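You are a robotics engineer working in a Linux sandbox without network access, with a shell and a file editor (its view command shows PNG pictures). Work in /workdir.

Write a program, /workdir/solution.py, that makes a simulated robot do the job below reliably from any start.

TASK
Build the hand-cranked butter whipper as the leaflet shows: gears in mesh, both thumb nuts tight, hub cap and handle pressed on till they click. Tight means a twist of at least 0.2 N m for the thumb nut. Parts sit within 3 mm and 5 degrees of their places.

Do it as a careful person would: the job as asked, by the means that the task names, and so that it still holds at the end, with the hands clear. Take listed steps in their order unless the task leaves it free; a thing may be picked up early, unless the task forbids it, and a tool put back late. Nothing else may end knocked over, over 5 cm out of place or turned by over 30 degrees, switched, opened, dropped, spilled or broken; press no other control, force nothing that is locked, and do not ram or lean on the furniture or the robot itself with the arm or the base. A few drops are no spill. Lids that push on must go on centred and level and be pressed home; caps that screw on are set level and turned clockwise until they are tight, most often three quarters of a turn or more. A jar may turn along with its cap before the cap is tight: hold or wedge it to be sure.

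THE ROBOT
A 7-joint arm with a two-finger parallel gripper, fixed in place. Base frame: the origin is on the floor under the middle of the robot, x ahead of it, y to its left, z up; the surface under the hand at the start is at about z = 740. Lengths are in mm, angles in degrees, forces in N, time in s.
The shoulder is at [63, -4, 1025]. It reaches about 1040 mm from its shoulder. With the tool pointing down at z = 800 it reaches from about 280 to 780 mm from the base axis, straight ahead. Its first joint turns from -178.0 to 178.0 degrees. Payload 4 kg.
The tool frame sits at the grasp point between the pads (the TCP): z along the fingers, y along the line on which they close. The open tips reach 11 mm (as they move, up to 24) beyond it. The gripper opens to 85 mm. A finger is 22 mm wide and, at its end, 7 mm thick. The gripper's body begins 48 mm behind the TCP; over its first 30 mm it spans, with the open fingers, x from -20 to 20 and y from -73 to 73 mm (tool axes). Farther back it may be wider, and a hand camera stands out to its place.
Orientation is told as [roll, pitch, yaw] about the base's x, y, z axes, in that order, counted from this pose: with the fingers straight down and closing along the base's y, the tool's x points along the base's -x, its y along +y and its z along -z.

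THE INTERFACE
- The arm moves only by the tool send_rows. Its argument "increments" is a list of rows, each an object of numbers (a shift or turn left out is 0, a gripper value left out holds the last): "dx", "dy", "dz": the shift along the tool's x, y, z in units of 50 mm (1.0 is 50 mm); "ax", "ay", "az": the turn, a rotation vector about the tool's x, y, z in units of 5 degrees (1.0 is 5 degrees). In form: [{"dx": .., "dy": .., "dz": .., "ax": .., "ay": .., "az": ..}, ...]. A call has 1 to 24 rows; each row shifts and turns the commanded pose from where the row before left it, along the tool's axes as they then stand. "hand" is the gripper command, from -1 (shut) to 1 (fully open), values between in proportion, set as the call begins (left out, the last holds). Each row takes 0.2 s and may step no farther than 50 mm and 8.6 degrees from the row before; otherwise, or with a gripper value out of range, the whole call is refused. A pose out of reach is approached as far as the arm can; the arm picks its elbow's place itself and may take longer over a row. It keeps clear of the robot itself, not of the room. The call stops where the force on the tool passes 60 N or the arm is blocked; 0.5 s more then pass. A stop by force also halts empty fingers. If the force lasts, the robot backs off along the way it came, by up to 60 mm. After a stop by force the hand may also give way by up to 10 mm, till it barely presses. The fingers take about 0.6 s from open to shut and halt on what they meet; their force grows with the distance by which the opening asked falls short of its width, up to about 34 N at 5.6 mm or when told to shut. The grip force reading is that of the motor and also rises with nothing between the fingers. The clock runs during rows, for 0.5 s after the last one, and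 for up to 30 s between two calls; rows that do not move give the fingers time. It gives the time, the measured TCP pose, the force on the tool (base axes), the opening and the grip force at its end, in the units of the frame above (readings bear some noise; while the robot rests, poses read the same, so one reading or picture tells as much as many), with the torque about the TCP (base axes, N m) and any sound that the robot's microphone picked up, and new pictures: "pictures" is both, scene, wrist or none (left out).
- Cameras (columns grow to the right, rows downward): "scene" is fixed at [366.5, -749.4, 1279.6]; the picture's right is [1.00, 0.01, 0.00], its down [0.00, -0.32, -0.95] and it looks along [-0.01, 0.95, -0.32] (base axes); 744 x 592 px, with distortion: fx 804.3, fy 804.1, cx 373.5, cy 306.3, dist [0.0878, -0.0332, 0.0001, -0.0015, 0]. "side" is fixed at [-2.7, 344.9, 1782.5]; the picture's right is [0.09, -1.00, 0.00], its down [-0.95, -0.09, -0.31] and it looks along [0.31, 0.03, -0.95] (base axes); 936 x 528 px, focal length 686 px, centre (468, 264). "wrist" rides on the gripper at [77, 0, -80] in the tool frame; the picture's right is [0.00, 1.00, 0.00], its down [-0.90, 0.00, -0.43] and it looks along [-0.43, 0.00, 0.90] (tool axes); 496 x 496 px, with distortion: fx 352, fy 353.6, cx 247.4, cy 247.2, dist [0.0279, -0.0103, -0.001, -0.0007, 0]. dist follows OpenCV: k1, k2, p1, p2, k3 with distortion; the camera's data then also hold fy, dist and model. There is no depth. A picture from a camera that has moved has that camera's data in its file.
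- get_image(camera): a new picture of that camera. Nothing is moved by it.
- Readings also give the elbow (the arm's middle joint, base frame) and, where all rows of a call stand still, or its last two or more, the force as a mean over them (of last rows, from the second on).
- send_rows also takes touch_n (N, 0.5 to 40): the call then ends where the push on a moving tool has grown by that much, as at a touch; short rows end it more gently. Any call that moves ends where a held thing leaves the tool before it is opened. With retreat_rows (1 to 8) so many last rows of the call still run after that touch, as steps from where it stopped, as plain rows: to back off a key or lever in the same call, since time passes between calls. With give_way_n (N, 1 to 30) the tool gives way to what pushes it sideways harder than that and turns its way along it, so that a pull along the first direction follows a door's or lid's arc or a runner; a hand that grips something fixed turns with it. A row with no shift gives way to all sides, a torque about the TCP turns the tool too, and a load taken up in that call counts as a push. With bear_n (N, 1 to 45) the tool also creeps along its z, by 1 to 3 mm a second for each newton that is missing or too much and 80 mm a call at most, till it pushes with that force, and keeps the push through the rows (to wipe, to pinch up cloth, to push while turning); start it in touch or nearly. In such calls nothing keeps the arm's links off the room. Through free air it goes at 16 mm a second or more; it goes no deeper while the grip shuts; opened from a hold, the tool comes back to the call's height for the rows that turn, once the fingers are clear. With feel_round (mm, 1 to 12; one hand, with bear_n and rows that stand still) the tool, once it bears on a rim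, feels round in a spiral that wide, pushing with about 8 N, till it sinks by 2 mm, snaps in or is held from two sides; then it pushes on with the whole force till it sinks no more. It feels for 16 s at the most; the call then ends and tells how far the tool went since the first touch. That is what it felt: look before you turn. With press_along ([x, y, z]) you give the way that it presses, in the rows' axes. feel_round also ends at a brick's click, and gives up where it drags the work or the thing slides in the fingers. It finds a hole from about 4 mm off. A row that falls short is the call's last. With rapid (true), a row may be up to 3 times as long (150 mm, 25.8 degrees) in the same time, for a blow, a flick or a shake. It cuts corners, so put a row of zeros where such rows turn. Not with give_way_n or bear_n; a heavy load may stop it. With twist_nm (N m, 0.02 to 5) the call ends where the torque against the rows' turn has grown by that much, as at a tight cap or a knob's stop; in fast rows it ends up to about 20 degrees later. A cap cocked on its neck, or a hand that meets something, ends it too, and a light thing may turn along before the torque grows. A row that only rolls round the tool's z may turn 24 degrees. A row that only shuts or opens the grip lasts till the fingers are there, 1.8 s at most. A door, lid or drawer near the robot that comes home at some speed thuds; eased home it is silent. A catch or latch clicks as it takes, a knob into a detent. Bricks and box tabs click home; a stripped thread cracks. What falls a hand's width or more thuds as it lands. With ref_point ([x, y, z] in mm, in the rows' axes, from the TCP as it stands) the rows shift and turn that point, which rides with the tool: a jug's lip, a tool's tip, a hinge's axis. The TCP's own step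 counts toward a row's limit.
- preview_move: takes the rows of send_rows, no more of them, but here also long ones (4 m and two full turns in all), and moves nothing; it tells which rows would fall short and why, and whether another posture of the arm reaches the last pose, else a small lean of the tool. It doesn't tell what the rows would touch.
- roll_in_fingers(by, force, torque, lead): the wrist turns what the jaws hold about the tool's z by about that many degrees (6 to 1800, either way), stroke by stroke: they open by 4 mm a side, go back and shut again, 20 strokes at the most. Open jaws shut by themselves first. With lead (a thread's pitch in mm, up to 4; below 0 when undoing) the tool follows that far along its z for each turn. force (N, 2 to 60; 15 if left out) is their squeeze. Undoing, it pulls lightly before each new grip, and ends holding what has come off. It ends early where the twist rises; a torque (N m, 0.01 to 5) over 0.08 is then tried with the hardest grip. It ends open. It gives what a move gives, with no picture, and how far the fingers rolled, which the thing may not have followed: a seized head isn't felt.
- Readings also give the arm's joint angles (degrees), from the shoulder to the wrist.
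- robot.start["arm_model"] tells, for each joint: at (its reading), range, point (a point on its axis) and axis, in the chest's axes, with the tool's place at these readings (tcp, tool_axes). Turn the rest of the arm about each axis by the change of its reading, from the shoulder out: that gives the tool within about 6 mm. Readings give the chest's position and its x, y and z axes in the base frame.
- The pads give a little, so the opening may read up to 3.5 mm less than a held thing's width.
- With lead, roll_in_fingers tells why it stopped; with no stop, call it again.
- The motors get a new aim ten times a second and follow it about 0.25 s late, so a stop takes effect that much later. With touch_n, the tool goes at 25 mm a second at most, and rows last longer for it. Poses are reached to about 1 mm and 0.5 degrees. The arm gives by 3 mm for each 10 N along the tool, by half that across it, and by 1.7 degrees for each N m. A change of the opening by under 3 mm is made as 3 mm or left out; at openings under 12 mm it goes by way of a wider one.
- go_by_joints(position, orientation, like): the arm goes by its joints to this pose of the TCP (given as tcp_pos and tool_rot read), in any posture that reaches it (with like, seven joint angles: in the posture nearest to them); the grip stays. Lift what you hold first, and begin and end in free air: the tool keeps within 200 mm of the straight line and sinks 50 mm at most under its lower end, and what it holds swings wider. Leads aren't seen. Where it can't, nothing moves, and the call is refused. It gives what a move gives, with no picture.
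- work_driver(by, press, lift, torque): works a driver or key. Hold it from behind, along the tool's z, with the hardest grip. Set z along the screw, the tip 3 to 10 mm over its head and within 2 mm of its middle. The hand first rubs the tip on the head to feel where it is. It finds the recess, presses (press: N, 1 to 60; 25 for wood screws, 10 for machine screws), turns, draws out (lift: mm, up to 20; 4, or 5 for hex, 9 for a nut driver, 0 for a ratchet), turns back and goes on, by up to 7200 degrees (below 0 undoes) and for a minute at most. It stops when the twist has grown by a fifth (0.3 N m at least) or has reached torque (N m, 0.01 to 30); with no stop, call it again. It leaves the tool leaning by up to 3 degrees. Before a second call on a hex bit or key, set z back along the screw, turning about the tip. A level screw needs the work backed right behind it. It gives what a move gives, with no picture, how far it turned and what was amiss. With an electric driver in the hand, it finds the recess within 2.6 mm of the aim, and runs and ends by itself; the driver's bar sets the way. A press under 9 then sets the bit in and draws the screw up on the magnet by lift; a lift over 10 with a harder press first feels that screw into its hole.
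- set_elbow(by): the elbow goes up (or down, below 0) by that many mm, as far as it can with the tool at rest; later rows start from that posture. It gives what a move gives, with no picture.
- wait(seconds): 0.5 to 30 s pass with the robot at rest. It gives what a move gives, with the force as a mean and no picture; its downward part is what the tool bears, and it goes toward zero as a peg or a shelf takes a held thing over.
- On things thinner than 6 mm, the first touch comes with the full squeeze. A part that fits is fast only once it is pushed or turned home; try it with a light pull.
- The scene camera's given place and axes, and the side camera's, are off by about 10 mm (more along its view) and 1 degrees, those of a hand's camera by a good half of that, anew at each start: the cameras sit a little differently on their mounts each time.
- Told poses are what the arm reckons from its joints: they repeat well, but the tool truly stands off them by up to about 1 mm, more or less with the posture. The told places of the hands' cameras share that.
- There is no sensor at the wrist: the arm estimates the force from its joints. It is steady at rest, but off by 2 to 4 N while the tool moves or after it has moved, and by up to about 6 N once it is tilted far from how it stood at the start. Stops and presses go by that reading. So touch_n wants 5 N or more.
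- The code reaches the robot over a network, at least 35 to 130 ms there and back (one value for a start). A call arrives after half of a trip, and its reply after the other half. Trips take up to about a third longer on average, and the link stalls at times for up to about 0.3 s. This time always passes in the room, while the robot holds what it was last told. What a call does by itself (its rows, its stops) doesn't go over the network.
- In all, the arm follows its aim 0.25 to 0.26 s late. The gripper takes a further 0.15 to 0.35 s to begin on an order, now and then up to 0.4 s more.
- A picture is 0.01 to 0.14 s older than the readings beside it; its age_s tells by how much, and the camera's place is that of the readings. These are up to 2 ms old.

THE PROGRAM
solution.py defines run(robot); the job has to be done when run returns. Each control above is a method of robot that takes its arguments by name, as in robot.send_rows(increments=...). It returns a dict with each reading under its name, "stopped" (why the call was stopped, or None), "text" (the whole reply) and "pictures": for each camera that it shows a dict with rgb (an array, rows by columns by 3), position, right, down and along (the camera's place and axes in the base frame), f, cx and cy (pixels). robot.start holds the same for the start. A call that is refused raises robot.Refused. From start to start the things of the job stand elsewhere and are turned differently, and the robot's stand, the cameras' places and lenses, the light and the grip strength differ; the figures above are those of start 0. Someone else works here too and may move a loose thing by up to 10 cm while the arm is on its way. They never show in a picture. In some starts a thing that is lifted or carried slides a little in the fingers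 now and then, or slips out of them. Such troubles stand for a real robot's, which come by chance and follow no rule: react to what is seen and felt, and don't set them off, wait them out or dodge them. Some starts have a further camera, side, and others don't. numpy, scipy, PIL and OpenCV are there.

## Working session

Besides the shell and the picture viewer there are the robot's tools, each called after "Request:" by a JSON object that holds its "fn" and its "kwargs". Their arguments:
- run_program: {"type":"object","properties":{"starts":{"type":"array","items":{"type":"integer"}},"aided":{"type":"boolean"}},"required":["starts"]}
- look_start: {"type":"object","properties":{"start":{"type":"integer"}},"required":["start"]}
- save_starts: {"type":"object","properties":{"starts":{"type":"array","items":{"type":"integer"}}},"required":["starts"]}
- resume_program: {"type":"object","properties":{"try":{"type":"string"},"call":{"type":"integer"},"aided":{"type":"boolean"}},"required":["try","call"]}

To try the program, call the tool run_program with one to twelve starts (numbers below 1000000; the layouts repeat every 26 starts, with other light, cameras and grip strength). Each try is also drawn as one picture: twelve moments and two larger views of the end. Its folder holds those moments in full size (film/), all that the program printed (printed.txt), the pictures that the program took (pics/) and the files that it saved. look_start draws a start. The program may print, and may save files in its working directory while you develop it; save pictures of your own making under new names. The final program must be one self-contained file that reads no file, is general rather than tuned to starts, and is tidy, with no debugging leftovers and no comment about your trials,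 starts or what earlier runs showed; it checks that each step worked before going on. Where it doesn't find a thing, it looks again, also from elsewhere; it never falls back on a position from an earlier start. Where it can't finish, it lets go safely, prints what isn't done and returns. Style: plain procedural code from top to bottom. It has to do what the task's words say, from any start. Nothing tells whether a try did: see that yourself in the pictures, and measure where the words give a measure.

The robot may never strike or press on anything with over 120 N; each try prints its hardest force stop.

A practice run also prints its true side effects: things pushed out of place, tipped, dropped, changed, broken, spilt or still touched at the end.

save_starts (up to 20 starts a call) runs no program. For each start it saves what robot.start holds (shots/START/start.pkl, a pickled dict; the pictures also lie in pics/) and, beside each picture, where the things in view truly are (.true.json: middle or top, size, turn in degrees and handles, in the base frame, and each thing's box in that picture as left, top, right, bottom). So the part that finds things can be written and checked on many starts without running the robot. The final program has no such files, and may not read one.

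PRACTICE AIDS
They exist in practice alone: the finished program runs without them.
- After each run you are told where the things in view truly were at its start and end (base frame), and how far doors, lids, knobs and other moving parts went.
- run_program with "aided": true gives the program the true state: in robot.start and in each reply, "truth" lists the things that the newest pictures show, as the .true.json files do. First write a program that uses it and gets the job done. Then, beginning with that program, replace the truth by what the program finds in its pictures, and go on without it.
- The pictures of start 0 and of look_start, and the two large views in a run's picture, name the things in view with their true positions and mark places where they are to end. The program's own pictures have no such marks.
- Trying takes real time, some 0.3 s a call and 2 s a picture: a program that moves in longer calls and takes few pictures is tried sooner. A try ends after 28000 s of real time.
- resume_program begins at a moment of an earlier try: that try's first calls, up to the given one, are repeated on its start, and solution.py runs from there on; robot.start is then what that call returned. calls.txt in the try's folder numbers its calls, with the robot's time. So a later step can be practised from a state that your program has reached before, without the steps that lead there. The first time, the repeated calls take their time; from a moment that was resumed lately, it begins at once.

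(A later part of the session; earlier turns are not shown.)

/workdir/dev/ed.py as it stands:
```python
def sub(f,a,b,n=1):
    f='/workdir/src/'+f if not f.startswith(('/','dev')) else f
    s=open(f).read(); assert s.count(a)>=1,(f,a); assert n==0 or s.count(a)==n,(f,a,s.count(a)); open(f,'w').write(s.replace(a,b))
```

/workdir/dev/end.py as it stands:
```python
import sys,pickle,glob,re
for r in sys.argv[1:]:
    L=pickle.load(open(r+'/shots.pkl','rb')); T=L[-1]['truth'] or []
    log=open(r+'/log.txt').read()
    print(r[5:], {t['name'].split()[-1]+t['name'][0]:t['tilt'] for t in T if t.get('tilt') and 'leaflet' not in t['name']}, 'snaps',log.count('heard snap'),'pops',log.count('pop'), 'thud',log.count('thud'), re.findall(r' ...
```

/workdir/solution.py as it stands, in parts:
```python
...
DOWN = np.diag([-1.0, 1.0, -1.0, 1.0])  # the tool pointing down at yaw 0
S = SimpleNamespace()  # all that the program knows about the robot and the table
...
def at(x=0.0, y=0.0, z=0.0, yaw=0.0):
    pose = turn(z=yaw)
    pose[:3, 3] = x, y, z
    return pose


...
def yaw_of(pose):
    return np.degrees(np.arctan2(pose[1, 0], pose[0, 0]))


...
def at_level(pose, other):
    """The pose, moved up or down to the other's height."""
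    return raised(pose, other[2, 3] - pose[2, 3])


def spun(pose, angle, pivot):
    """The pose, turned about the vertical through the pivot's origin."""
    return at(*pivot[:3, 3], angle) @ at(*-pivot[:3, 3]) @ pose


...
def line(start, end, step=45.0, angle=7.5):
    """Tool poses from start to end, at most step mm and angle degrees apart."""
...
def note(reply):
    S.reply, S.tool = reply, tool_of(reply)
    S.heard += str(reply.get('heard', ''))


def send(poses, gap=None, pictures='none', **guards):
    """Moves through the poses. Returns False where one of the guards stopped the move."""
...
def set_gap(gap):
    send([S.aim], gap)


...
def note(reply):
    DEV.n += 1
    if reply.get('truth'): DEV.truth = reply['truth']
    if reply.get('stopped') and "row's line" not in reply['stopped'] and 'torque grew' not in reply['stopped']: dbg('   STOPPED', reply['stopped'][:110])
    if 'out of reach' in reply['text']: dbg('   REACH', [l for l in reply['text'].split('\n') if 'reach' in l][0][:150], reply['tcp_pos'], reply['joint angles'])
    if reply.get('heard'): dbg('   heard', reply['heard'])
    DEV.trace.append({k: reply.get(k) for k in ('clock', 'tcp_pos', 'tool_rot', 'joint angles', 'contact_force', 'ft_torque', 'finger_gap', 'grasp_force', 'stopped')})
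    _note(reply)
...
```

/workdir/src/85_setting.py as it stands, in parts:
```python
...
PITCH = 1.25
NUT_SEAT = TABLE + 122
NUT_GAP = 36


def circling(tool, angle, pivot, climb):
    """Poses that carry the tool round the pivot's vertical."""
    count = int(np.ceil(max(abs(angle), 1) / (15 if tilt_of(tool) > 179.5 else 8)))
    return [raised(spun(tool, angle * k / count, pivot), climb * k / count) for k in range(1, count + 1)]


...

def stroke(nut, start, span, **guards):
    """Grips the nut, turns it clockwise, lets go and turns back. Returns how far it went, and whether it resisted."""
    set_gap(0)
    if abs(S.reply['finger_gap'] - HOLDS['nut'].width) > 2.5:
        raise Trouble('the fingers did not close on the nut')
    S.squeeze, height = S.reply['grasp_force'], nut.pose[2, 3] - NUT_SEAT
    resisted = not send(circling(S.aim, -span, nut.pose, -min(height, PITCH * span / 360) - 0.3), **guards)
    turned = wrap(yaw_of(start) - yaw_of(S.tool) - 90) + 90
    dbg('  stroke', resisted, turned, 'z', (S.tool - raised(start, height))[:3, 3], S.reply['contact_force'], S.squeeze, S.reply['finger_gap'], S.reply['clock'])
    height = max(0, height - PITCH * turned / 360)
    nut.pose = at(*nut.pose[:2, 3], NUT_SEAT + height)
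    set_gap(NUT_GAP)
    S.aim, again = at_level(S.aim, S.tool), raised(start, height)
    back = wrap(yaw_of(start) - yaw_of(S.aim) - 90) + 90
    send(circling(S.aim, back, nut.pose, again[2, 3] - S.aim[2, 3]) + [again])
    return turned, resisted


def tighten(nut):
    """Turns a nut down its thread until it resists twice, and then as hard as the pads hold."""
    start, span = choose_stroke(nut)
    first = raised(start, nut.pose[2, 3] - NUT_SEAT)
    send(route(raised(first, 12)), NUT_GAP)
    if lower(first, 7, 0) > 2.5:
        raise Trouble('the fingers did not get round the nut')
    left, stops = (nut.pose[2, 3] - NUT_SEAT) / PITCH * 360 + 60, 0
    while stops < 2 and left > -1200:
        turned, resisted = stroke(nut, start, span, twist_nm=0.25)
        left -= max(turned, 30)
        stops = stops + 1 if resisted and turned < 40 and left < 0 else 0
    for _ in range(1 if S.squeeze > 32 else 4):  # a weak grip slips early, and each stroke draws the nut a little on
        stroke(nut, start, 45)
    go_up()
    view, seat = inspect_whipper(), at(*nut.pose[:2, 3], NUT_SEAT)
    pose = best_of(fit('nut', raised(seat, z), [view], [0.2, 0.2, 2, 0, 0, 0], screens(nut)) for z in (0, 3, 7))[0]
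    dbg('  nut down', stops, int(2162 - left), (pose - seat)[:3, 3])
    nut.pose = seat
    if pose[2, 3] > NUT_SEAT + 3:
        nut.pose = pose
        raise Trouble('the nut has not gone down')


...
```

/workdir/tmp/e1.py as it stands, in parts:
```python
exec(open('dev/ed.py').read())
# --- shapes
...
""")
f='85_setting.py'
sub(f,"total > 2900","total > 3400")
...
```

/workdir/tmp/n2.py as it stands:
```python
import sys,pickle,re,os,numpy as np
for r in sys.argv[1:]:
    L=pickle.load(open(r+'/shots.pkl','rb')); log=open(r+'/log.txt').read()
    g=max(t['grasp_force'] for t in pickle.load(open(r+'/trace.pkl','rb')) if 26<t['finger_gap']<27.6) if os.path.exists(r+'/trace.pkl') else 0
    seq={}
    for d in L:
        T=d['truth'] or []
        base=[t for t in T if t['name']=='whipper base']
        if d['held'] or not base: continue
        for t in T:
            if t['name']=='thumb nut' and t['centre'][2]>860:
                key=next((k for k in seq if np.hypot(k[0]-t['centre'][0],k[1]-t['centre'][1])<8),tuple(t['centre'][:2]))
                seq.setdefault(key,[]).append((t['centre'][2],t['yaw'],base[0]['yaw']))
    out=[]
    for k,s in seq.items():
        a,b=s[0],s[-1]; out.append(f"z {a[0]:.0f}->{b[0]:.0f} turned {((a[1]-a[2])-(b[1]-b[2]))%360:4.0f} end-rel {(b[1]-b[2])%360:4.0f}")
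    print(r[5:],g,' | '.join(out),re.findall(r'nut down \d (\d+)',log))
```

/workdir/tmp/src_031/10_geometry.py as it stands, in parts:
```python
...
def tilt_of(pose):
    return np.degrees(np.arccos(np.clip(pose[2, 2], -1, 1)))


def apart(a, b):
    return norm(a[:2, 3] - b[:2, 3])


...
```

Request:
{"fn": "run_program", "kwargs": {"starts": [133,136,138,140,145,146,147,148], "aided": true}}

```text
start 133: the program ran to its end; ended at 837 s after 367 calls; force stops 0; side effects: none; picture: runs/035_start133/film.png
truly, at the start (base frame, mm): whipper base middle [355.0, 511.0, 807.0], turned -16.0 degrees; whipper bowl middle [40.0, 557.0, 775.0], turned 144.0 degrees; geared lid middle [115.0, 728.0, 772.0], turned 46.0 degrees; bridge bar middle [559.0, 290.0, 755.0], turned 45.0 degrees; wire beater middle [229.0, 651.0, 780.0], turned 106.0 degrees; brass pinion middle [327.0, 320.0, 745.0], turned 134.0 degrees; blue double gear middle [163.0, 364.0, 751.0], turned -69.0 degrees; red crank gear middle [277.0, 377.0, 767.0], turned -124.0 degrees; crank arm middle [209.0, 444.0, 753.0], turned -4.0 degrees; black spacer sleeve middle [394.0, 318.0, 753.0], turned -99.0 degrees; black spacer sleeve middle [357.0, 267.0, 753.0], turned -52.0 degrees; thumb nut middle [496.0, 365.0, 746.0], turned 26.0 degrees; thumb nut middle [460.0, 224.0, 746.0], turned -82.0 degrees; black hub cap middle [448.0, 400.0, 746.0], turned 1.0 degrees; wooden crank handle middle [562.0, 198.0, 753.0], turned 78.0 degrees; copper onion dome middle [541.0, 81.0, 780.0], turned -45.0 degrees
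truly, at the end (base frame, mm): whipper base middle [355.0, 511.0, 807.0], turned -16.0 degrees; whipper bowl middle [355.0, 511.0, 789.0], turned 71.0 degrees; geared lid middle [355.0, 511.0, 844.0], turned -16.0 degrees; bridge bar middle [355.0, 511.0, 859.0], turned -17.0 degrees; wire beater middle [353.0, 508.0, 800.0], turned 60.0 degrees; brass pinion middle [355.0, 512.0, 835.0], turned 120.0 degrees; blue double gear middle [369.0, 544.0, 842.0], turned -73.0 degrees; red crank gear middle [378.0, 505.0, 870.0], turned -139.0 degrees; crank arm middle [401.0, 497.0, 891.0], turned -19.0 degrees; black spacer sleeve middle [420.0, 492.0, 843.0], turned -145.0 degrees; black spacer sleeve middle [290.0, 530.0, 843.0], turned -7.0 degrees; thumb nut middle [289.0, 530.0, 868.0], turned 22.0 degrees; thumb nut middle [420.0, 492.0, 868.0], turned -104.0 degrees; black hub cap middle [379.0, 505.0, 896.0], turned 15.0 degrees; wooden crank handle middle [427.0, 488.0, 903.0], turned -147.0 degrees; whipper leaflet middle [496.0, 684.0, 873.0], turned -46.0 degrees
bowl: it is no longer where it was
calls 367 pics 99 real 1717 clock 837.4

start 136: the program ran to its end; ended at 938 s after 398 calls; force stops 0; side effects: none; picture: runs/035_start136/film.png
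truly, at the start (base frame, mm): whipper base middle [318.0, 522.0, 807.0], turned -47.0 degrees; whipper bowl middle [42.0, 609.0, 775.0], turned -38.0 degrees; geared lid middle [195.0, 733.0, 772.0], turned 7.0 degrees; bridge bar middle [655.0, 368.0, 755.0], turned 57.0 degrees; wire beater middle [353.0, 669.0, 780.0], turned -119.0 degrees; brass pinion middle [542.0, 247.0, 745.0], turned -44.0 degrees; blue double gear middle [441.0, 397.0, 751.0], turned -41.0 degrees; red crank gear middle [484.0, 523.0, 767.0], turned 15.0 degrees; crank arm middle [418.0, 164.0, 753.0], turned 174.0 degrees; black spacer sleeve middle [139.0, 504.0, 753.0], turned -96.0 degrees; black spacer sleeve middle [532.0, 466.0, 753.0], turned -122.0 degrees; thumb nut middle [394.0, 354.0, 746.0], turned 52.0 degrees; thumb nut middle [488.0, 276.0, 746.0], turned 19.0 degrees; black hub cap middle [586.0, 263.0, 746.0], turned -24.0 degrees; wooden crank handle middle [537.0, 366.0, 753.0], turned 20.0 degrees; copper onion dome middle [576.0, 117.0, 780.0], turned -45.0 degrees
truly, at the end (base frame, mm): whipper base middle [318.0, 521.0, 807.0], turned -47.0 degrees; whipper bowl middle [318.0, 522.0, 789.0], turned -51.0 degrees; geared lid middle [318.0, 521.0, 844.0], turned -47.0 degrees; bridge bar middle [318.0, 522.0, 859.0], turned -47.0 degrees; wire beater middle [322.0, 524.0, 800.0], turned -150.0 degrees; brass pinion middle [318.0, 522.0, 835.0], turned -91.0 degrees; blue double gear middle [348.0, 542.0, 842.0], turned -29.0 degrees; red crank gear middle [335.0, 504.0, 870.0], turned 14.0 degrees; crank arm middle [352.0, 486.0, 890.0], turned -46.0 degrees; black spacer sleeve middle [272.0, 571.0, 843.0], turned -79.0 degrees; black spacer sleeve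 middle [364.0, 472.0, 843.0], turned -17.0 degrees; thumb nut middle [364.0, 472.0, 868.0], turned 51.0 degrees; thumb nut middle [271.0, 571.0, 868.0], turned 33.0 degrees; black hub cap middle [336.0, 504.0, 897.0], turned 6.0 degrees; wooden crank handle middle [372.0, 467.0, 903.0], turned -76.0 degrees; whipper leaflet middle [532.0, 708.0, 873.0], turned -45.0 degrees
calls 398 pics 128 real 1908 clock 937.4

start 138: the program ran to its end; ended at 814 s after 341 calls; force stops 0; side effects: none; picture: runs/035_start138/film.png
truly, at the start (base frame, mm): whipper base middle [316.0, 561.0, 807.0], turned -52.0 degrees; whipper bowl middle [104.0, 550.0, 775.0], turned 101.0 degrees; geared lid middle [-2.0, 702.0, 760.0], turned 44.0 degrees; bridge bar middle [559.0, 361.0, 755.0], turned 45.0 degrees; wire beater middle [215.0, 717.0, 780.0], turned 173.0 degrees; brass pinion middle [557.0, 243.0, 745.0], turned 37.0 degrees; blue double gear middle [463.0, 578.0, 751.0], turned -32.0 degrees; red crank gear middle [518.0, 480.0, 767.0], turned 70.0 degrees; crank arm middle [177.0, 454.0, 753.0], turned -50.0 degrees; black spacer sleeve middle [444.0, 451.0, 753.0], turned -163.0 degrees; black spacer sleeve middle [249.0, 468.0, 753.0], turned 91.0 degrees; thumb nut middle [410.0, 417.0, 746.0], turned 168.0 degrees; thumb nut middle [253.0, 402.0, 746.0], turned -56.0 degrees; black hub cap middle [470.0, 190.0, 746.0], turned -26.0 degrees; wooden crank handle middle [373.0, 303.0, 753.0], turned 87.0 degrees
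truly, at the end (base frame, mm): whipper base middle [315.0, 561.0, 807.0], turned -52.0 degrees; whipper bowl middle [314.0, 561.0, 789.0], turned 115.0 degrees; geared lid middle [315.0, 561.0, 844.0], turned -52.0 degrees; bridge bar middle [315.0, 561.0, 859.0], turned -53.0 degrees; wire beater middle [319.0, 561.0, 800.0], turned -180.0 degrees; brass pinion middle [315.0, 561.0, 835.0], turned 1.0 degrees; blue double gear middle [346.0, 579.0, 842.0], turned -25.0 degrees; red crank gear middle [330.0, 542.0, 870.0], turned 124.0 degrees; crank arm middle [343.0, 522.0, 891.0], turned -55.0 degrees; black spacer sleeve middle [274.0, 615.0, 843.0], turned -148.0 degrees; black spacer sleeve middle [356.0, 507.0, 843.0], turned 106.0 degrees; thumb nut middle [357.0, 507.0, 868.0], turned 170.0 degrees; thumb nut middle [273.0, 615.0, 868.0], turned -67.0 degrees; black hub cap middle [330.0, 541.0, 896.0], turned 18.0 degrees; wooden crank handle middle [359.0, 499.0, 904.0], turned -44.0 degrees; whipper leaflet middle [496.0, 744.0, 873.0], turned -45.0 degrees
calls 341 pics 95 real 1581 clock 814.2

start 140: the program ran to its end; ended at 861 s after 375 calls; force stops 0; side effects: none; picture: runs/035_start140/film.png
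truly, at the start (base frame, mm): whipper base middle [276.0, 556.0, 807.0], turned 129.0 degrees; whipper bowl middle [76.0, 611.0, 775.0], turned 41.0 degrees; geared lid middle [-35.0, 770.0, 770.0], turned -170.0 degrees; bridge bar middle [354.0, 407.0, 755.0], turned 33.0 degrees; wire beater middle [392.0, 623.0, 780.0], turned 150.0 degrees; brass pinion middle [447.0, 312.0, 745.0], turned 45.0 degrees; blue double gear middle [195.0, 690.0, 751.0], turned -47.0 degrees; red crank gear middle [518.0, 455.0, 767.0], turned -87.0 degrees; crank arm middle [162.0, 480.0, 753.0], turned -80.0 degrees; black spacer sleeve middle [225.0, 416.0, 753.0], turned -52.0 degrees; black spacer sleeve middle [294.0, 680.0, 753.0], turned 134.0 degrees; thumb nut middle [476.0, 377.0, 746.0], turned 31.0 degrees; thumb nut middle [439.0, 232.0, 746.0], turned 126.0 degrees; black hub cap middle [384.0, 281.0, 746.0], turned -17.0 degrees; wooden crank handle middle [538.0, 336.0, 753.0], turned 10.0 degrees; bar rest middle [354.0, 407.0, 746.0], turned -57.0 degrees
truly, at the end (base frame, mm): whipper base middle [276.0, 556.0, 807.0], turned 129.0 degrees; whipper bowl middle [276.0, 556.0, 789.0], turned 26.0 degrees; geared lid middle [276.0, 556.0, 844.0], turned 129.0 degrees; bridge bar middle [276.0, 556.0, 859.0], turned 129.0 degrees; wire beater middle [280.0, 557.0, 800.0], turned -165.0 degrees; brass pinion middle [276.0, 556.0, 835.0], turned 135.0 degrees; blue double gear middle [246.0, 537.0, 842.0], turned -89.0 degrees; red crank gear middle [261.0, 574.0, 870.0], turned -52.0 degrees; crank arm middle [246.0, 594.0, 890.0], turned 127.0 degrees; black spacer sleeve middle [319.0, 503.0, 843.0], turned -67.0 degrees; black spacer sleeve middle [233.0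, 609.0, 843.0], turned 180.0 degrees; thumb nut middle [232.0, 608.0, 868.0], turned 41.0 degrees; thumb nut middle [319.0, 503.0, 868.0], turned 151.0 degrees; black hub cap middle [260.0, 575.0, 896.0], turned 12.0 degrees; wooden crank handle middle [229.0, 616.0, 903.0], turned -169.0 degrees; bar rest middle [354.0, 407.0, 746.0], turned -57.0 degrees
calls 375 pics 110 real 1662 clock 861.2

start 145: the program ran to its end; ended at 815 s after 358 calls; force stops 0; side effects: none; picture: runs/035_start145/film.png
truly, at the start (base frame, mm): whipper base middle [352.0, 485.0, 807.0], turned 49.0 degrees; whipper bowl middle [127.0, 528.0, 775.0], turned -52.0 degrees; geared lid middle [-18.0, 605.0, 767.0], turned -114.0 degrees; bridge bar middle [515.0, 315.0, 755.0], turned 22.0 degrees; wire beater middle [224.0, 672.0, 780.0], turned -20.0 degrees; brass pinion middle [284.0, 606.0, 745.0], turned 36.0 degrees; blue double gear middle [358.0, 277.0, 751.0], turned 48.0 degrees; red crank gear middle [428.0, 383.0, 767.0], turned -125.0 degrees; crank arm middle [167.0, 401.0, 753.0], turned 144.0 degrees; black spacer sleeve middle [604.0, 449.0, 753.0], turned 68.0 degrees; black spacer sleeve middle [330.0, 227.0, 753.0], turned 35.0 degrees; thumb nut middle [541.0, 461.0, 746.0], turned -92.0 degrees; thumb nut middle [459.0, 196.0, 746.0], turned 7.0 degrees; black hub cap middle [464.0, 107.0, 746.0], turned -36.0 degrees; wooden crank handle middle [652.0, 255.0, 753.0], turned 98.0 degrees; lid rest middle [62.0, 647.0, 746.0], turned -43.0 degrees
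truly, at the end (base frame, mm): whipper base middle [351.0, 485.0, 807.0], turned 49.0 degrees; whipper bowl middle [352.0, 485.0, 789.0], turned -68.0 degrees; geared lid middle [351.0, 485.0, 844.0], turned -131.0 degrees; bridge bar middle [351.0, 485.0, 859.0], turned -131.0 degrees; wire beater middle [349.0, 489.0, 800.0], turned -60.0 degrees; brass pinion middle [352.0, 486.0, 835.0], turned 60.0 degrees; blue double gear middle [375.0, 458.0, 842.0], turned 129.0 degrees; red crank gear middle [335.0, 467.0, 870.0], turned -132.0 degrees; crank arm middle [319.0, 449.0, 890.0], turned -132.0 degrees; black spacer sleeve middle [307.0, 434.0, 843.0], turned -173.0 degrees; black spacer sleeve middle [397.0, 536.0, 843.0], turned 50.0 degrees; thumb nut middle [307.0, 434.0, 868.0], turned -95.0 degrees; thumb nut middle [396.0, 536.0, 868.0], turned 17.0 degrees; black hub cap middle [335.0, 466.0, 896.0], turned -22.0 degrees; wooden crank handle middle [300.0, 429.0, 903.0], turned -149.0 degrees; bar rest middle [515.0, 315.0, 746.0], turned -68.0 degrees
calls 358 pics 96 real 1537 clock 815.4

start 146: the program ran to its end; ended at 843 s after 364 calls; force stops 0; side effects: none; picture: runs/035_start146/film.png
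truly, at the start (base frame, mm): whipper base middle [357.0, 526.0, 807.0], turned -43.0 degrees; whipper bowl middle [174.0, 469.0, 775.0], turned -70.0 degrees; geared lid middle [165.0, 782.0, 772.0], turned 70.0 degrees; bridge bar middle [543.0, 267.0, 755.0], turned 48.0 degrees; wire beater middle [299.0, 707.0, 780.0], turned 132.0 degrees; brass pinion middle [307.0, 423.0, 745.0], turned 25.0 degrees; blue double gear middle [544.0, 498.0, 751.0], turned 27.0 degrees; red crank gear middle [396.0, 640.0, 767.0], turned 38.0 degrees; crank arm middle [464.0, 355.0, 753.0], turned -90.0 degrees; black spacer sleeve middle [566.0, 416.0, 753.0], turned 121.0 degrees; black spacer sleeve middle [612.0, 384.0, 753.0], turned -59.0 degrees; thumb nut middle [414.0, 217.0, 746.0], turned -50.0 degrees; thumb nut middle [484.0, 458.0, 746.0], turned 79.0 degrees; black hub cap middle [340.0, 321.0, 746.0], turned 55.0 degrees; wooden crank handle middle [667.0, 477.0, 753.0], turned 145.0 degrees; copper onion dome middle [576.0, 117.0, 780.0], turned -45.0 degrees
truly, at the end (base frame, mm): whipper base middle [357.0, 526.0, 807.0], turned -43.0 degrees; whipper bowl middle [357.0, 526.0, 789.0], turned -54.0 degrees; geared lid middle [358.0, 526.0, 844.0], turned 137.0 degrees; bridge bar middle [357.0, 526.0, 859.0], turned 137.0 degrees; wire beater middle [358.0, 522.0, 800.0], turned 90.0 degrees; brass pinion middle [358.0, 526.0, 835.0], turned -30.0 degrees; blue double gear middle [330.0, 503.0, 842.0], turned 37.0 degrees; red crank gear middle [341.0, 542.0, 870.0], turned 18.0 degrees; crank arm middle [322.0, 558.0, 891.0], turned 138.0 degrees; black spacer sleeve middle [307.0, 572.0, 843.0], turned -130.0 degrees; black spacer sleeve middle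 [407.0, 480.0, 843.0], turned -43.0 degrees; thumb nut middle [407.0, 480.0, 868.0], turned -48.0 degrees; thumb nut middle [307.0, 572.0, 868.0], turned 100.0 degrees; black hub cap middle [340.0, 543.0, 897.0], turned 86.0 degrees; wooden crank handle middle [302.0, 576.0, 903.0], turned -152.0 degrees; whipper leaflet middle [528.0, 726.0, 873.0], turned -44.0 degrees
crank: it slipped out of the fingers
calls 364 pics 104 real 1686 clock 842.8

start 147: the program ran to its end; ended at 866 s after 370 calls; force stops 0; side effects: none; picture: runs/035_start147/film.png
truly, at the start (base frame, mm): whipper base middle [289.0, 488.0, 807.0], turned -47.0 degrees; whipper bowl middle [21.0, 582.0, 775.0], turned -76.0 degrees; geared lid middle [97.0, 782.0, 772.0], turned 39.0 degrees; bridge bar middle [490.0, 297.0, 755.0], turned 40.0 degrees; wire beater middle [147.0, 641.0, 780.0], turned 123.0 degrees; brass pinion middle [282.0, 351.0, 745.0], turned 114.0 degrees; blue double gear middle [482.0, 421.0, 751.0], turned -7.0 degrees; red crank gear middle [331.0, 622.0, 767.0], turned 167.0 degrees; crank arm middle [132.0, 447.0, 753.0], turned -144.0 degrees; black spacer sleeve middle [385.0, 143.0, 753.0], turned -12.0 degrees; black spacer sleeve middle [435.0, 503.0, 753.0], turned -143.0 degrees; thumb nut middle [296.0, 263.0, 746.0], turned -13.0 degrees; thumb nut middle [174.0, 370.0, 746.0], turned 152.0 degrees; black hub cap middle [392.0, 296.0, 746.0], turned -8.0 degrees; wooden crank handle middle [439.0, 337.0, 753.0], turned -92.0 degrees; copper onion dome middle [506.0, 117.0, 780.0], turned -45.0 degrees
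truly, at the end (base frame, mm): whipper base middle [288.0, 488.0, 807.0], turned -47.0 degrees; whipper bowl middle [288.0, 487.0, 789.0], turned -93.0 degrees; geared lid middle [288.0, 487.0, 844.0], turned -47.0 degrees; bridge bar middle [288.0, 487.0, 859.0], turned -47.0 degrees; wire beater middle [289.0, 483.0, 800.0], turned 105.0 degrees; brass pinion middle [288.0, 487.0, 835.0], turned -135.0 degrees; blue double gear middle [318.0, 508.0, 842.0], turned 8.0 degrees; red crank gear middle [305.0, 469.0, 870.0], turned -167.0 degrees; crank arm middle [321.0, 451.0, 890.0], turned -47.0 degrees; black spacer sleeve middle [241.0, 537.0, 843.0], turned 48.0 degrees; black spacer sleeve middle [335.0, 438.0, 843.0], turned -67.0 degrees; thumb nut middle [335.0, 438.0, 868.0], turned -4.0 degrees; thumb nut middle [242.0, 537.0, 868.0], turned 131.0 degrees; black hub cap middle [305.0, 469.0, 896.0], turned 22.0 degrees; wooden crank handle middle [340.0, 431.0, 903.0], turned 151.0 degrees; bar rest middle [490.0, 297.0, 746.0], turned -50.0 degrees
blue gear: it is no longer where it was
calls 370 pics 101 real 1799 clock 865.7

start 148: the program ran to its end; ended at 821 s after 338 calls; force stops 0; side effects: none; picture: runs/035_start148/film.png
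truly, at the start (base frame, mm): whipper base middle [339.0, 589.0, 807.0], turned 26.0 degrees; whipper bowl middle [132.0, 624.0, 775.0], turned -45.0 degrees; geared lid middle [101.0, 821.0, 772.0], turned 11.0 degrees; bridge bar middle [566.0, 356.0, 755.0], turned 47.0 degrees; wire beater middle [259.0, 720.0, 780.0], turned 81.0 degrees; brass pinion middle [653.0, 331.0, 745.0], turned 162.0 degrees; blue double gear middle [372.0, 282.0, 751.0], turned 10.0 degrees; red crank gear middle [415.0, 413.0, 767.0], turned -48.0 degrees; crank arm middle [227.0, 435.0, 753.0], turned 23.0 degrees; black spacer sleeve middle [313.0, 420.0, 753.0], turned 1.0 degrees; black spacer sleeve middle [276.0, 318.0, 753.0], turned 179.0 degrees; thumb nut middle [309.0, 358.0, 746.0], turned -20.0 degrees; thumb nut middle [512.0, 545.0, 746.0], turned 47.0 degrees; black hub cap middle [450.0, 347.0, 746.0], turned 50.0 degrees; wooden crank handle middle [166.0, 492.0, 753.0], turned -63.0 degrees; bar rest middle [566.0, 356.0, 746.0], turned -43.0 degrees
truly, at the end (base frame, mm): whipper base middle [339.0, 589.0, 807.0], turned 25.0 degrees; whipper bowl middle [339.0, 590.0, 789.0], turned -60.0 degrees; geared lid middle [339.0, 589.0, 844.0], turned -155.0 degrees; bridge bar middle [339.0, 589.0, 859.0], turned -155.0 degrees; wire beater middle [337.0, 586.0, 800.0], turned 60.0 degrees; brass pinion middle [340.0, 590.0, 835.0], turned 120.0 degrees; blue double gear middle [350.0, 555.0, 842.0], turned 48.0 degrees; red crank gear middle [318.0, 579.0, 870.0], turned -94.0 degrees; crank arm middle [295.0, 569.0, 890.0], turned -155.0 degrees; black spacer sleeve middle [400.0, 618.0, 843.0], turned 0.0 degrees; black spacer sleeve middle [278.0,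 560.0, 843.0], turned 148.0 degrees; thumb nut middle [277.0, 560.0, 868.0], turned -30.0 degrees; thumb nut middle [400.0, 618.0, 868.0], turned 35.0 degrees; black hub cap middle [316.0, 579.0, 896.0], turned 65.0 degrees; wooden crank handle middle [270.0, 557.0, 903.0], turned -158.0 degrees; whipper leaflet middle [493.0, 756.0, 873.0], turned -45.0 degrees
sleeve: the fingers did not get round it
calls 338 pics 101 real 1526 clock 820.6
```

```bash
cd /workdir; python dev/end.py runs/035*; python tmp/n2.py runs/035* 2>&1 | tail -20; for r in runs/035*; do echo == $r; grep -E "TROUBLE|STOPPED|REACH|thud|crack|pop|survey|found again|detour|calibration" $r/log.txt | cut -c1-170; done
```

```text
035_start133 {'gearr': 2, 'armc': 4, 'capb': 3, 'handlew': 4} snaps 2 pops 0 thud 0 [('2', '2221', '0.3'), ('2', '2489', '0.1')] lowered>0 0
035_start136 {'gearr': 3, 'armc': 5, 'capb': 3, 'handlew': 5} snaps 2 pops 0 thud 0 [('2', '2252', '-0.1'), ('2', '2240', '0.4')] lowered>0 10
035_start138 {'gearr': 2, 'armc': 4, 'capb': 2, 'handlew': 4} snaps 2 pops 0 thud 0 [('2', '2234', '0.1'), ('2', '2249', '0.6')] lowered>0 1
035_start140 {'gearr': 3, 'armc': 4, 'capb': 3, 'handlew': 4} snaps 2 pops 0 thud 0 [('2', '2221', '0.3'), ('2', '2332', '0.4')] lowered>0 3
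035_start145 {'gearr': 3, 'armc': 5, 'capb': 3, 'handlew': 5} snaps 2 pops 0 thud 0 [('2', '2221', '-0.7'), ('2', '2221', '0.2')] lowered>0 2
035_start146 {'gearr': 1, 'armc': 4, 'capb': 1, 'handlew': 4} snaps 2 pops 0 thud 0 [('2', '2260', '0.7'), ('2', '2250', '0.2')] lowered>0 5
035_start147 {'gearr': 3, 'armc': 5, 'capb': 3, 'handlew': 5} snaps 2 pops 0 thud 0 [('2', '2219', '0.1'), ('2', '2362', '0.3')] lowered>0 1
035_start148 {'gearr': 3, 'armc': 4, 'capb': 3, 'handlew': 4} snaps 2 pops 0 thud 0 [('2', '2221', '-0.5'), ('2', '2219', '0.5')] lowered>0 0
035_start133 28.6 z 876->868 turned   21 end-rel   38 | z 876->868 turned   23 end-rel  272 ['2221', '2489']
035_start136 41.5 z 876->868 turned   30 end-rel   80 | z 876->868 turned   31 end-rel   98 ['2252', '2240']
035_start138 33.3 z 876->868 turned   27 end-rel  345 | z 876->868 turned   28 end-rel  222 ['2234', '2249']
035_start140 23.4 z 876->868 turned   19 end-rel   22 | z 876->868 turned   20 end-rel  272 ['2221', '2332']
035_start145 22.2 z 876->868 turned   20 end-rel  328 | z 876->868 turned   19 end-rel  216 ['2221', '2221']
035_start146 33.6 z 876->868 turned   25 end-rel  355 | z 876->868 turned   25 end-rel  143 ['2260', '2250']
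035_start147 26.6 z 876->868 turned   21 end-rel  178 | z 876->868 turned   21 end-rel   43 ['2219', '2362']
035_start148 38.3 z 876->868 turned   26 end-rel   10 | z 876->868 turned   26 end-rel  305 ['2221', '2219']
== runs/035_start133
20 calibration 0.59 [ 3.3  4.  -6.1] [-0.2  0.4 -0.2]
20 survey, missing []
21 TROUBLE bowl it is no longer where it was
27 found again bowl [ -2.6 612.8 739.9] from [ 41.  557.2 740.2]
== runs/035_start136
20 calibration 0.54 [-0.  -3.5 -4.4] [ 0.   0.  -0.3]
20 survey, missing []
== runs/035_start138
19 calibration 0.51 [-0.9  1.4  1.4] [-0.  -0.4 -0. ]
19 survey, missing []
== runs/035_start140
19 calibration 0.56 [-3.1 -4.3 -6.2] [ 0.2 -0.3 -0.4]
19 survey, missing ['lid']
33 survey, missing []
== runs/035_start145
19 calibration 0.57 [-1.3  3.7  5.4] [-0.1  0.1 -0.2]
19 survey, missing []
== runs/035_start146
19 calibration 0.52 [-1.1 -5.6 -3.9] [0.3 0.4 0.3]
19 survey, missing []
307    STOPPED stopped in row 10: the held thing left the tool; the commanded pose is now the measured one
307 TROUBLE crank it slipped out of the fingers
313 found again crank [444.6 430.2 739.9] from [464.2 379.5 775.6]
== runs/035_start147
20 calibration 0.57 [-2.3 -7.2 -7. ] [-0.  -0.1 -0.3]
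20 survey, missing []
70 TROUBLE blue gear it is no longer where it was
76 found again blue gear [573.  393.3 740.3] from [482.2 419.9 739.9]
== runs/035_start148
19 calibration 0.5 [ 1.9 -1.3 -3.9] [-0.3  0.  -0.6]
19 survey, missing []
92 TROUBLE sleeve the fingers did not get round it
98 found again sleeve [363.4 438.3 739.8] from [314.4 418.5 739.6]
```

View /workdir/runs/035_start146/film.png

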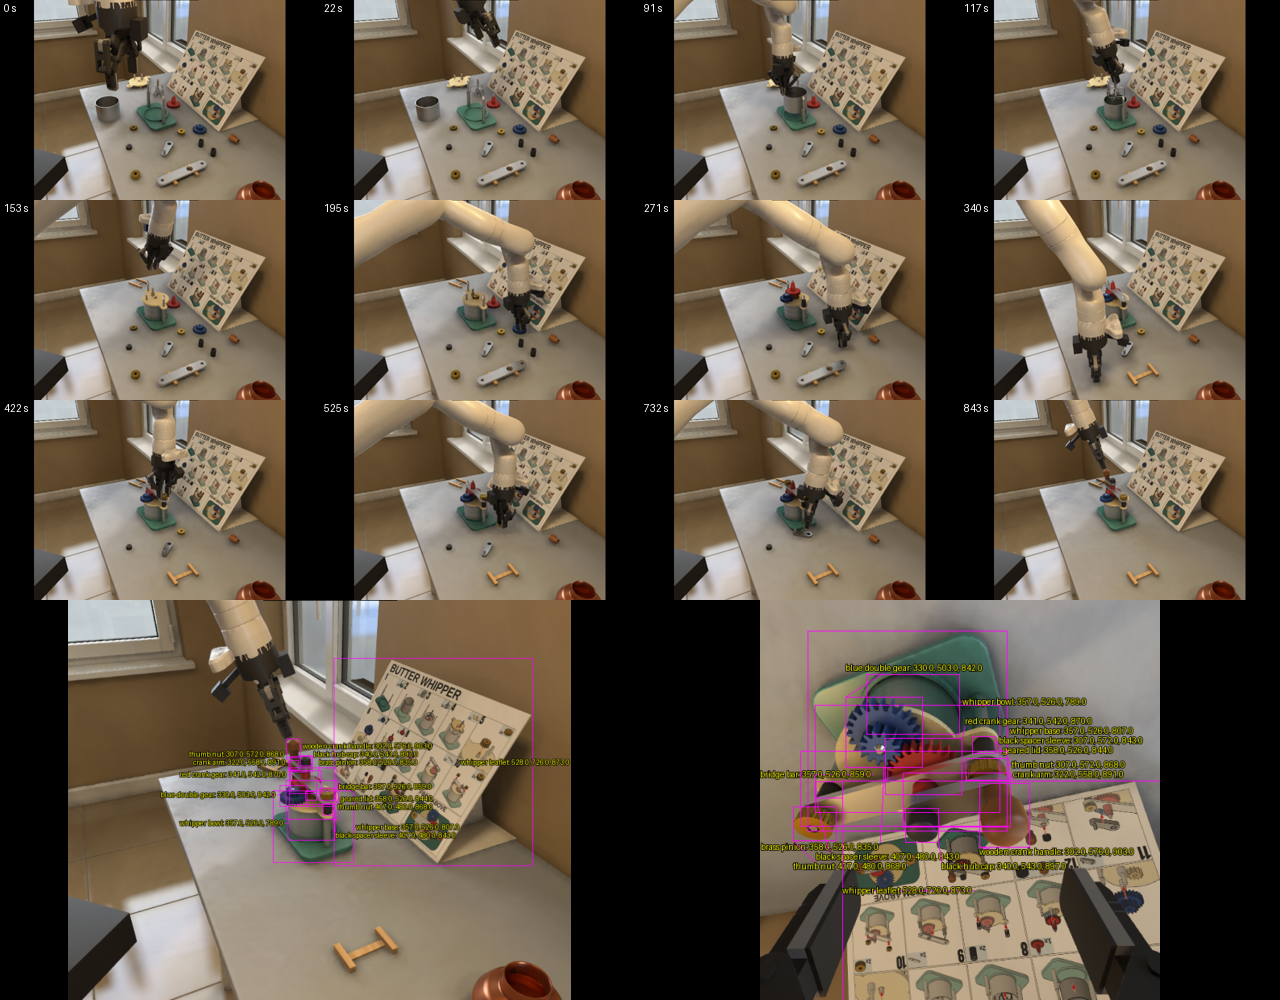

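```bash
cd /workdir
cat > dev/x_torque.py <<'EOF'


def run(robot):
    np.set_printoptions(precision=2, suppress=True)
    S.robot, S.held, S.heard, S.shunned = robot, None, '', []
    note(robot.start); home = S.aim = at(*S.tool[:3, 3], yaw_of(S.tool @ DOWN)) @ DOWN
    def nut():
        r = robot.get_image(camera='scene'); T = r.get('truth') or []
        b = [t['yaw'] for t in T if t['name'] == 'whipper base']; n = [t['yaw'] for t in T if t['name'] == 'thumb nut' and t['centre'][2] > 850]
        return n[0] - b[0] if n and b else None
    def back(gap):
        set_gap(gap); S.aim = at_level(S.aim, S.tool); send(line(S.aim, home, 5, 8))
    def stroke(total, step, gap=None, **k):
        n = int(round(total / step))
        send([spun(S.aim, -step * i, home) for i in range(1, n + 1)], gap, **k)
    out = [('start', nut())]
    back(36)
    note(robot.roll_in_fingers(by=90, force=60, torque=0.2)); print(S.reply['text'][:300].replace('\n', ' | '), S.reply['stopped']); S.aim = S.tool
    out.append(('roll .2', nut())); back(36)
    note(robot.roll_in_fingers(by=90, force=60, torque=0.6)); print(S.reply['stopped']); S.aim = S.tool
    out.append(('roll .6', nut()))
    for gap in (36, 36, 36, 50, 50, 50):
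        back(gap); stroke(120, 15, 0); out.append((f'impact {gap}', nut()))
    back(36)
    print(out)
EOF
cat src/*.py dev/x_torque.py > solution.py
```

```text
(no output)
```

Request:
{"fn": "resume_program", "kwargs": {"try": "031_start102", "call": 203, "aided": true}}

```text
start 102: the program ran to its end; ended at 589 s after 35 calls; force stops 0; side effects: none; picture: runs/036_start102/film.png
truly, at the start (base frame, mm): whipper base middle [451.0, 526.0, 807.0], turned 7.0 degrees; whipper bowl middle [196.0, 548.0, 775.0], turned 44.0 degrees; geared lid middle [137.0, 687.0, 772.0], turned 55.0 degrees; bridge bar middle [720.0, 336.0, 755.0], turned 30.0 degrees; wire beater middle [290.0, 627.0, 780.0], turned -94.0 degrees; brass pinion middle [245.0, 445.0, 745.0], turned 51.0 degrees; blue double gear middle [574.0, 211.0, 751.0], turned -137.0 degrees; red crank gear middle [619.0, 440.0, 767.0], turned -20.0 degrees; crank arm middle [299.0, 756.0, 753.0], turned 33.0 degrees; black spacer sleeve middle [445.0, 331.0, 753.0], turned 101.0 degrees; black spacer sleeve middle [682.0, 400.0, 753.0], turned -34.0 degrees; thumb nut middle [451.0, 204.0, 746.0], turned -58.0 degrees; thumb nut middle [567.0, 358.0, 746.0], turned 100.0 degrees; black hub cap middle [566.0, 103.0, 746.0], turned 174.0 degrees; wooden crank handle middle [335.0, 420.0, 753.0], turned 45.0 degrees; copper onion dome middle [647.0, 117.0, 780.0], turned -45.0 degrees
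truly, at the end (base frame, mm): whipper base middle [452.0, 524.0, 807.0], turned 7.0 degrees; whipper bowl middle [451.0, 524.0, 789.0], turned 12.0 degrees; geared lid middle [451.0, 525.0, 844.0], turned -173.0 degrees; bridge bar middle [452.0, 525.0, 859.0], turned -173.0 degrees; brass pinion middle [451.0, 525.0, 835.0], turned 14.0 degrees; blue double gear middle [451.0, 489.0, 842.0], turned -90.0 degrees; red crank gear middle [428.0, 522.0, 870.0], turned 4.0 degrees; crank arm middle [299.0, 756.0, 753.0], turned 33.0 degrees; black spacer sleeve middle [519.0, 533.0, 843.0], turned 115.0 degrees; black spacer sleeve middle [384.0, 517.0, 843.0], turned 115.0 degrees; thumb nut middle [519.0, 532.0, 868.0], turned -51.0 degrees; thumb nut middle [567.0, 358.0, 746.0], turned 100.0 degrees; black hub cap middle [566.0, 103.0, 746.0], turned 174.0 degrees; wooden crank handle middle [335.0, 420.0, 753.0], turned 45.0 degrees; whipper leaflet middle [602.0, 708.0, 873.0], turned -45.0 degrees; bar rest middle [720.0, 336.0, 746.0], turned -60.0 degrees
clock: 529.9 | tcp_pos: [517.1, 534.7, 889.2] | tool_rot: [0.1, 0.1, -63.4] | contact_force: [-0.4, -0.1, 0.7] | mean force: [-0.5, -0.07, 0.64] | ft_torque: [-0.19, -0.04, -0.04] | finger_gap: 40.3 | grasp_force: 0.1 | joint angles: [47.4, 68.1, -12.9, 19.8, 11.9, 92.4, 64.8] | elbow: [327.9, 283.1, 1183.2] | chest po the twist at the wrist rose to the torque asked for
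None
[('start', -53.0), ('roll .2', -54.0), ('roll .6', -55.0), ('impact 36', -56.0), ('impact 36', -56.0), ('impact 36', -56.0), ('impact 50', -57.0), ('impact 50', -57.0), ('impact 50', -58.0)]
```

```bash
cd /workdir && python - <<'EOF'
s=open('dev/x_torque.py').read()
a=s.index("    back(36)\n    note(robot.roll_in"); 
s=s[:a]+"""    for k in range(10):
        for _ in range(2):
            stroke(72, 3)
        back(36); set_gap(0); out.append(nut())
    back(36)
    print(out)
"""
open('dev/x_torque.py','w').write(s)
EOF
cat src/*.py dev/x_torque.py > solution.py
```

```text
(no output)
```

Request:
{"fn": "resume_program", "kwargs": {"try": "031_start102", "call": 203, "aided": true}}

```text
start 102: the program ran to its end; ended at 690 s after 63 calls; force stops 0; side effects: none; picture: runs/037_start102/film.png
truly, at the start (base frame, mm): whipper base middle [451.0, 526.0, 807.0], turned 7.0 degrees; whipper bowl middle [196.0, 548.0, 775.0], turned 44.0 degrees; geared lid middle [137.0, 687.0, 772.0], turned 55.0 degrees; bridge bar middle [720.0, 336.0, 755.0], turned 30.0 degrees; wire beater middle [290.0, 627.0, 780.0], turned -94.0 degrees; brass pinion middle [245.0, 445.0, 745.0], turned 51.0 degrees; blue double gear middle [574.0, 211.0, 751.0], turned -137.0 degrees; red crank gear middle [619.0, 440.0, 767.0], turned -20.0 degrees; crank arm middle [299.0, 756.0, 753.0], turned 33.0 degrees; black spacer sleeve middle [445.0, 331.0, 753.0], turned 101.0 degrees; black spacer sleeve middle [682.0, 400.0, 753.0], turned -34.0 degrees; thumb nut middle [451.0, 204.0, 746.0], turned -58.0 degrees; thumb nut middle [567.0, 358.0, 746.0], turned 100.0 degrees; black hub cap middle [566.0, 103.0, 746.0], turned 174.0 degrees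; wooden crank handle middle [335.0, 420.0, 753.0], turned 45.0 degrees; copper onion dome middle [647.0, 117.0, 780.0], turned -45.0 degrees
truly, at the end (base frame, mm): whipper base middle [452.0, 524.0, 807.0], turned 7.0 degrees; whipper bowl middle [451.0, 524.0, 789.0], turned 12.0 degrees; geared lid middle [452.0, 525.0, 844.0], turned -173.0 degrees; bridge bar middle [452.0, 525.0, 859.0], turned -173.0 degrees; brass pinion middle [451.0, 525.0, 835.0], turned 15.0 degrees; blue double gear middle [451.0, 489.0, 842.0], turned -90.0 degrees; red crank gear middle [429.0, 522.0, 870.0], turned 4.0 degrees; crank arm middle [299.0, 756.0, 753.0], turned 33.0 degrees; black spacer sleeve middle [519.0, 533.0, 843.0], turned 115.0 degrees; black spacer sleeve middle [384.0, 517.0, 843.0], turned 115.0 degrees; thumb nut middle [519.0, 533.0, 868.0], turned -57.0 degrees; thumb nut middle [567.0, 358.0, 746.0], turned 100.0 degrees; black hub cap middle [566.0, 103.0, 746.0], turned 174.0 degrees; wooden crank handle middle [335.0, 420.0, 753.0], turned 45.0 degrees; whipper leaflet middle [602.0, 708.0, 873.0], turned -45.0 degrees; bar rest middle [720.0, 336.0, 746.0], turned -60.0 degrees
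[('start', -53.0), -55.0, -57.0, -58.0, -59.0, -60.0, -61.0, -62.0, -63.0, -63.0, -64.0]
```

```bash
cd /workdir
python - <<'EOF'
exec(open('dev/ed.py').read())
sub('85_setting.py','''def circling(tool, angle, pivot, climb):
    """Poses that carry the tool round the pivot's vertical."""
    count = int(np.ceil(max(abs(angle), 1) / (15 if tilt_of(tool) > 179.5 else 8)))
''','''def circling(tool, angle, pivot, climb, pace=15):
    """Poses that carry the tool round the pivot's vertical, at most pace degrees apart."""
    count = int(np.ceil(max(abs(angle), 1) / (pace if tilt_of(tool) > 179.5 else min(pace, 8))))
''')
sub('85_setting.py','def stroke(nut, start, span, **guards):','def stroke(nut, start, span, pace=15, **guards):')
sub('85_setting.py','-min(height, PITCH * span / 360) - 0.3), **guards)','-min(height, PITCH * span / 360) - 0.3, pace), **guards)')
sub('85_setting.py','''    for _ in range(1 if S.squeeze > 32 else 4):  # a weak grip slips early, and each stroke draws the nut a little on
        stroke(nut, start, 45)
''','''    stroke(nut, start, 45)
    for _ in range(round(FIRM_GRIP - S.squeeze)):  # weak fingers slip early; a lasting twist draws the nut further on
        stroke(nut, start, 45, pace=2)
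''')
sub('85_setting.py','NUT_GAP = 36\n','NUT_GAP = 36\nFIRM_GRIP = 34\n')
EOF
grep -n "lowered" runs/035_start136/log.txt | cut -c1-140; sed -n '/STEP 13/,$p' runs/035_start136/log.txt | cut -c1-170 | head -50
```

```text
12:29   lowered 0 left -0.1 [0.1 0.5] [-0.3, -1.0, -0.9]
23:40   lowered 0 left -0.8 [-0.3  0.3] [0.2, -0.8, 3.2]
34:51   lowered 0 left 0.61 [ 0.1 -0.3] [-0.5, 1.0, -1.0]
45:63   lowered 0 left 0.09 [-0.2 -0.3] [0.6, 1.4, -1.1]
56:74   lowered 0 left 0.01 [0.3 0.2] [1.1, -0.2, 2.1]
67:85   lowered 0 left -0.51 [0.7 0.3] [-0.5, 1.9, 2.4]
78:96   lowered 0 left -0.1 [-0.7  0.1] [-2.2, 0.7, 3.6]
89:108   lowered 0 left -0.59 [-0.9  0.1] [-1.6, 0.1, 0.8]
101:120   lowered 0 left -0.06 [-0.5  0.4] [-1.1, 0.2, 1.4]
113:132   lowered 0 left 0.13 [-1.2  0.7] [-1.5, -0.3, 2.1]
144:215   lowered 0 left 5.15 [ 1.5 -0.3] [-0.1, 0.9, 0.6]
148:217   lowered 1 left -0.14 [-0.9  0.7] [-1.2, 1.1, -0.5]
180:305   lowered 0 left 8.22 [-0.5 -0.1] [-1.5, 1.2, -1.3]
181:307   lowered 1 left 7.92 [-0.4  0.2] [-0.3, 0.7, -2.1]
182:309   lowered 2 left 7.92 [0.1 0.6] [0.9, 0.7, -2.3]
183:311   lowered 3 left 0.62 [-0.7 -0.5] [0.6, -1.3, -0.8]
194:324   lowered 0 left -0.5 [-0.2  0.1] [-1.4, 0.0, 3.2]
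209:341   lowered 0 left 15.5 [ 0.7 -0.1] [2.6, 3.4, -3.7]
213:343   lowered 1 left 16.03 [ 0.8 -0.9] [1.5, 3.0, -2.5]
214:345   lowered 2 left 16.13 [ 0.8 -0.7] [-0.3, 3.0, -2.8]
215:347   lowered 3 left 15.73 [-0.1 -0.1] [1.1, 1.8, -2.4]
216:349   lowered 4 left 15.73 [-0.1 -0.3] [0.3, 1.7, -1.4]
220:351   lowered 5 left 16.05 [ 0.4 -0.5] [1.3, 2.8, -1.4]
221:353   lowered 6 left 7.55 [0.2 0.1] [0.9, 3.1, -1.6]
332 ==== STEP 13 handle clock 790.7
332 handle plan 46.76 [549.3 364.  819.8] lean 25.89 rolls -5.87 72.17
333   confirm handle 88 0.55 [-0.9  0.7 -0.2] -0.06
336   around 89 left -1.02 0.68 [-0.2  0.  -0.1] [ 0.2  0.1 -0.5]
338   grip 90 0.65 [ 0.1 -0.1 -0. ] [-0.  -0.4  0.1] gap 25.2
340   slid? 0.52 0.61 [-0.6 -0.2  0.6] [-0. 11. -0.]
340   grip 91 0.61 [-0.6 -0.2  0.6] [-0. 11. -0.] gap 25.2
340   whipper 0.55 [-0.   0.1] 0.01 free 0.67 [-0.5  0.7] 0.03
340   off [-1.6  3.1 28.6] [9.5 5.5 0. ]
341   lowered 0 left 15.5 [ 0.7 -0.1] [2.6, 3.4, -3.7]
342   grip 92 0.6 [-0. -0.  0.] [-0.  0.  0.] gap 25.2
342   whipper 0.56 [-0.1  0.1] 0.03 free 0.66 [-0.4  0.6] 0.12
342   off [ 0.7  0.5 18.8] [ 0.1 -0.1 -0. ]
343   lowered 1 left 16.03 [ 0.8 -0.9] [1.5, 3.0, -2.5]
345   lowered 2 left 16.13 [ 0.8 -0.7] [-0.3, 3.0, -2.8]
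347   lowered 3 left 15.73 [-0.1 -0.1] [1.1, 1.8, -2.4]
349   lowered 4 left 15.73 [-0.1 -0.3] [0.3, 1.7, -1.4]
350   grip 93 0.61 [-0.  0. -0.] [0. 0. 0.] gap 25.2
350   whipper 0.62 [-0.   0.2] 0.02 free 0.68 [-0.2  0.6] 0.1
350   off [ 0.1 -0.1 18.6] [ 0.1 -0.1 -0. ]
351   lowered 5 left 16.05 [ 0.4 -0.5] [1.3, 2.8, -1.4]
353   lowered 6 left 7.55 [0.2 0.1] [0.9, 3.1, -1.6]
356   whipper 94 0.67 [ 0.5 -0.1  0. ] 0.05
356   seated 0.24 [-0.3 -0.1 -0.4] 0.0
390   press [ 0.5  0.5 -0.7] [0.7, 1.0, 3.3]
391   press [ 0.5  0.5 -0.9] [0.0, 0.7, 8.8]
392   press [ 0.5  0.5 -1. ] [-0.9, -0.3, 13.3]
393    heard snap
393   press [-0.2  0.9 -1.9] [-3.1, -1.3, 19.6]
396   whipper 126 0.66 [-0.3  0.2  0. ] -0.01
396   seated 0.54 [ 0.9 -1.1  3. ] 0.0
396 ==== SIDE 127
```

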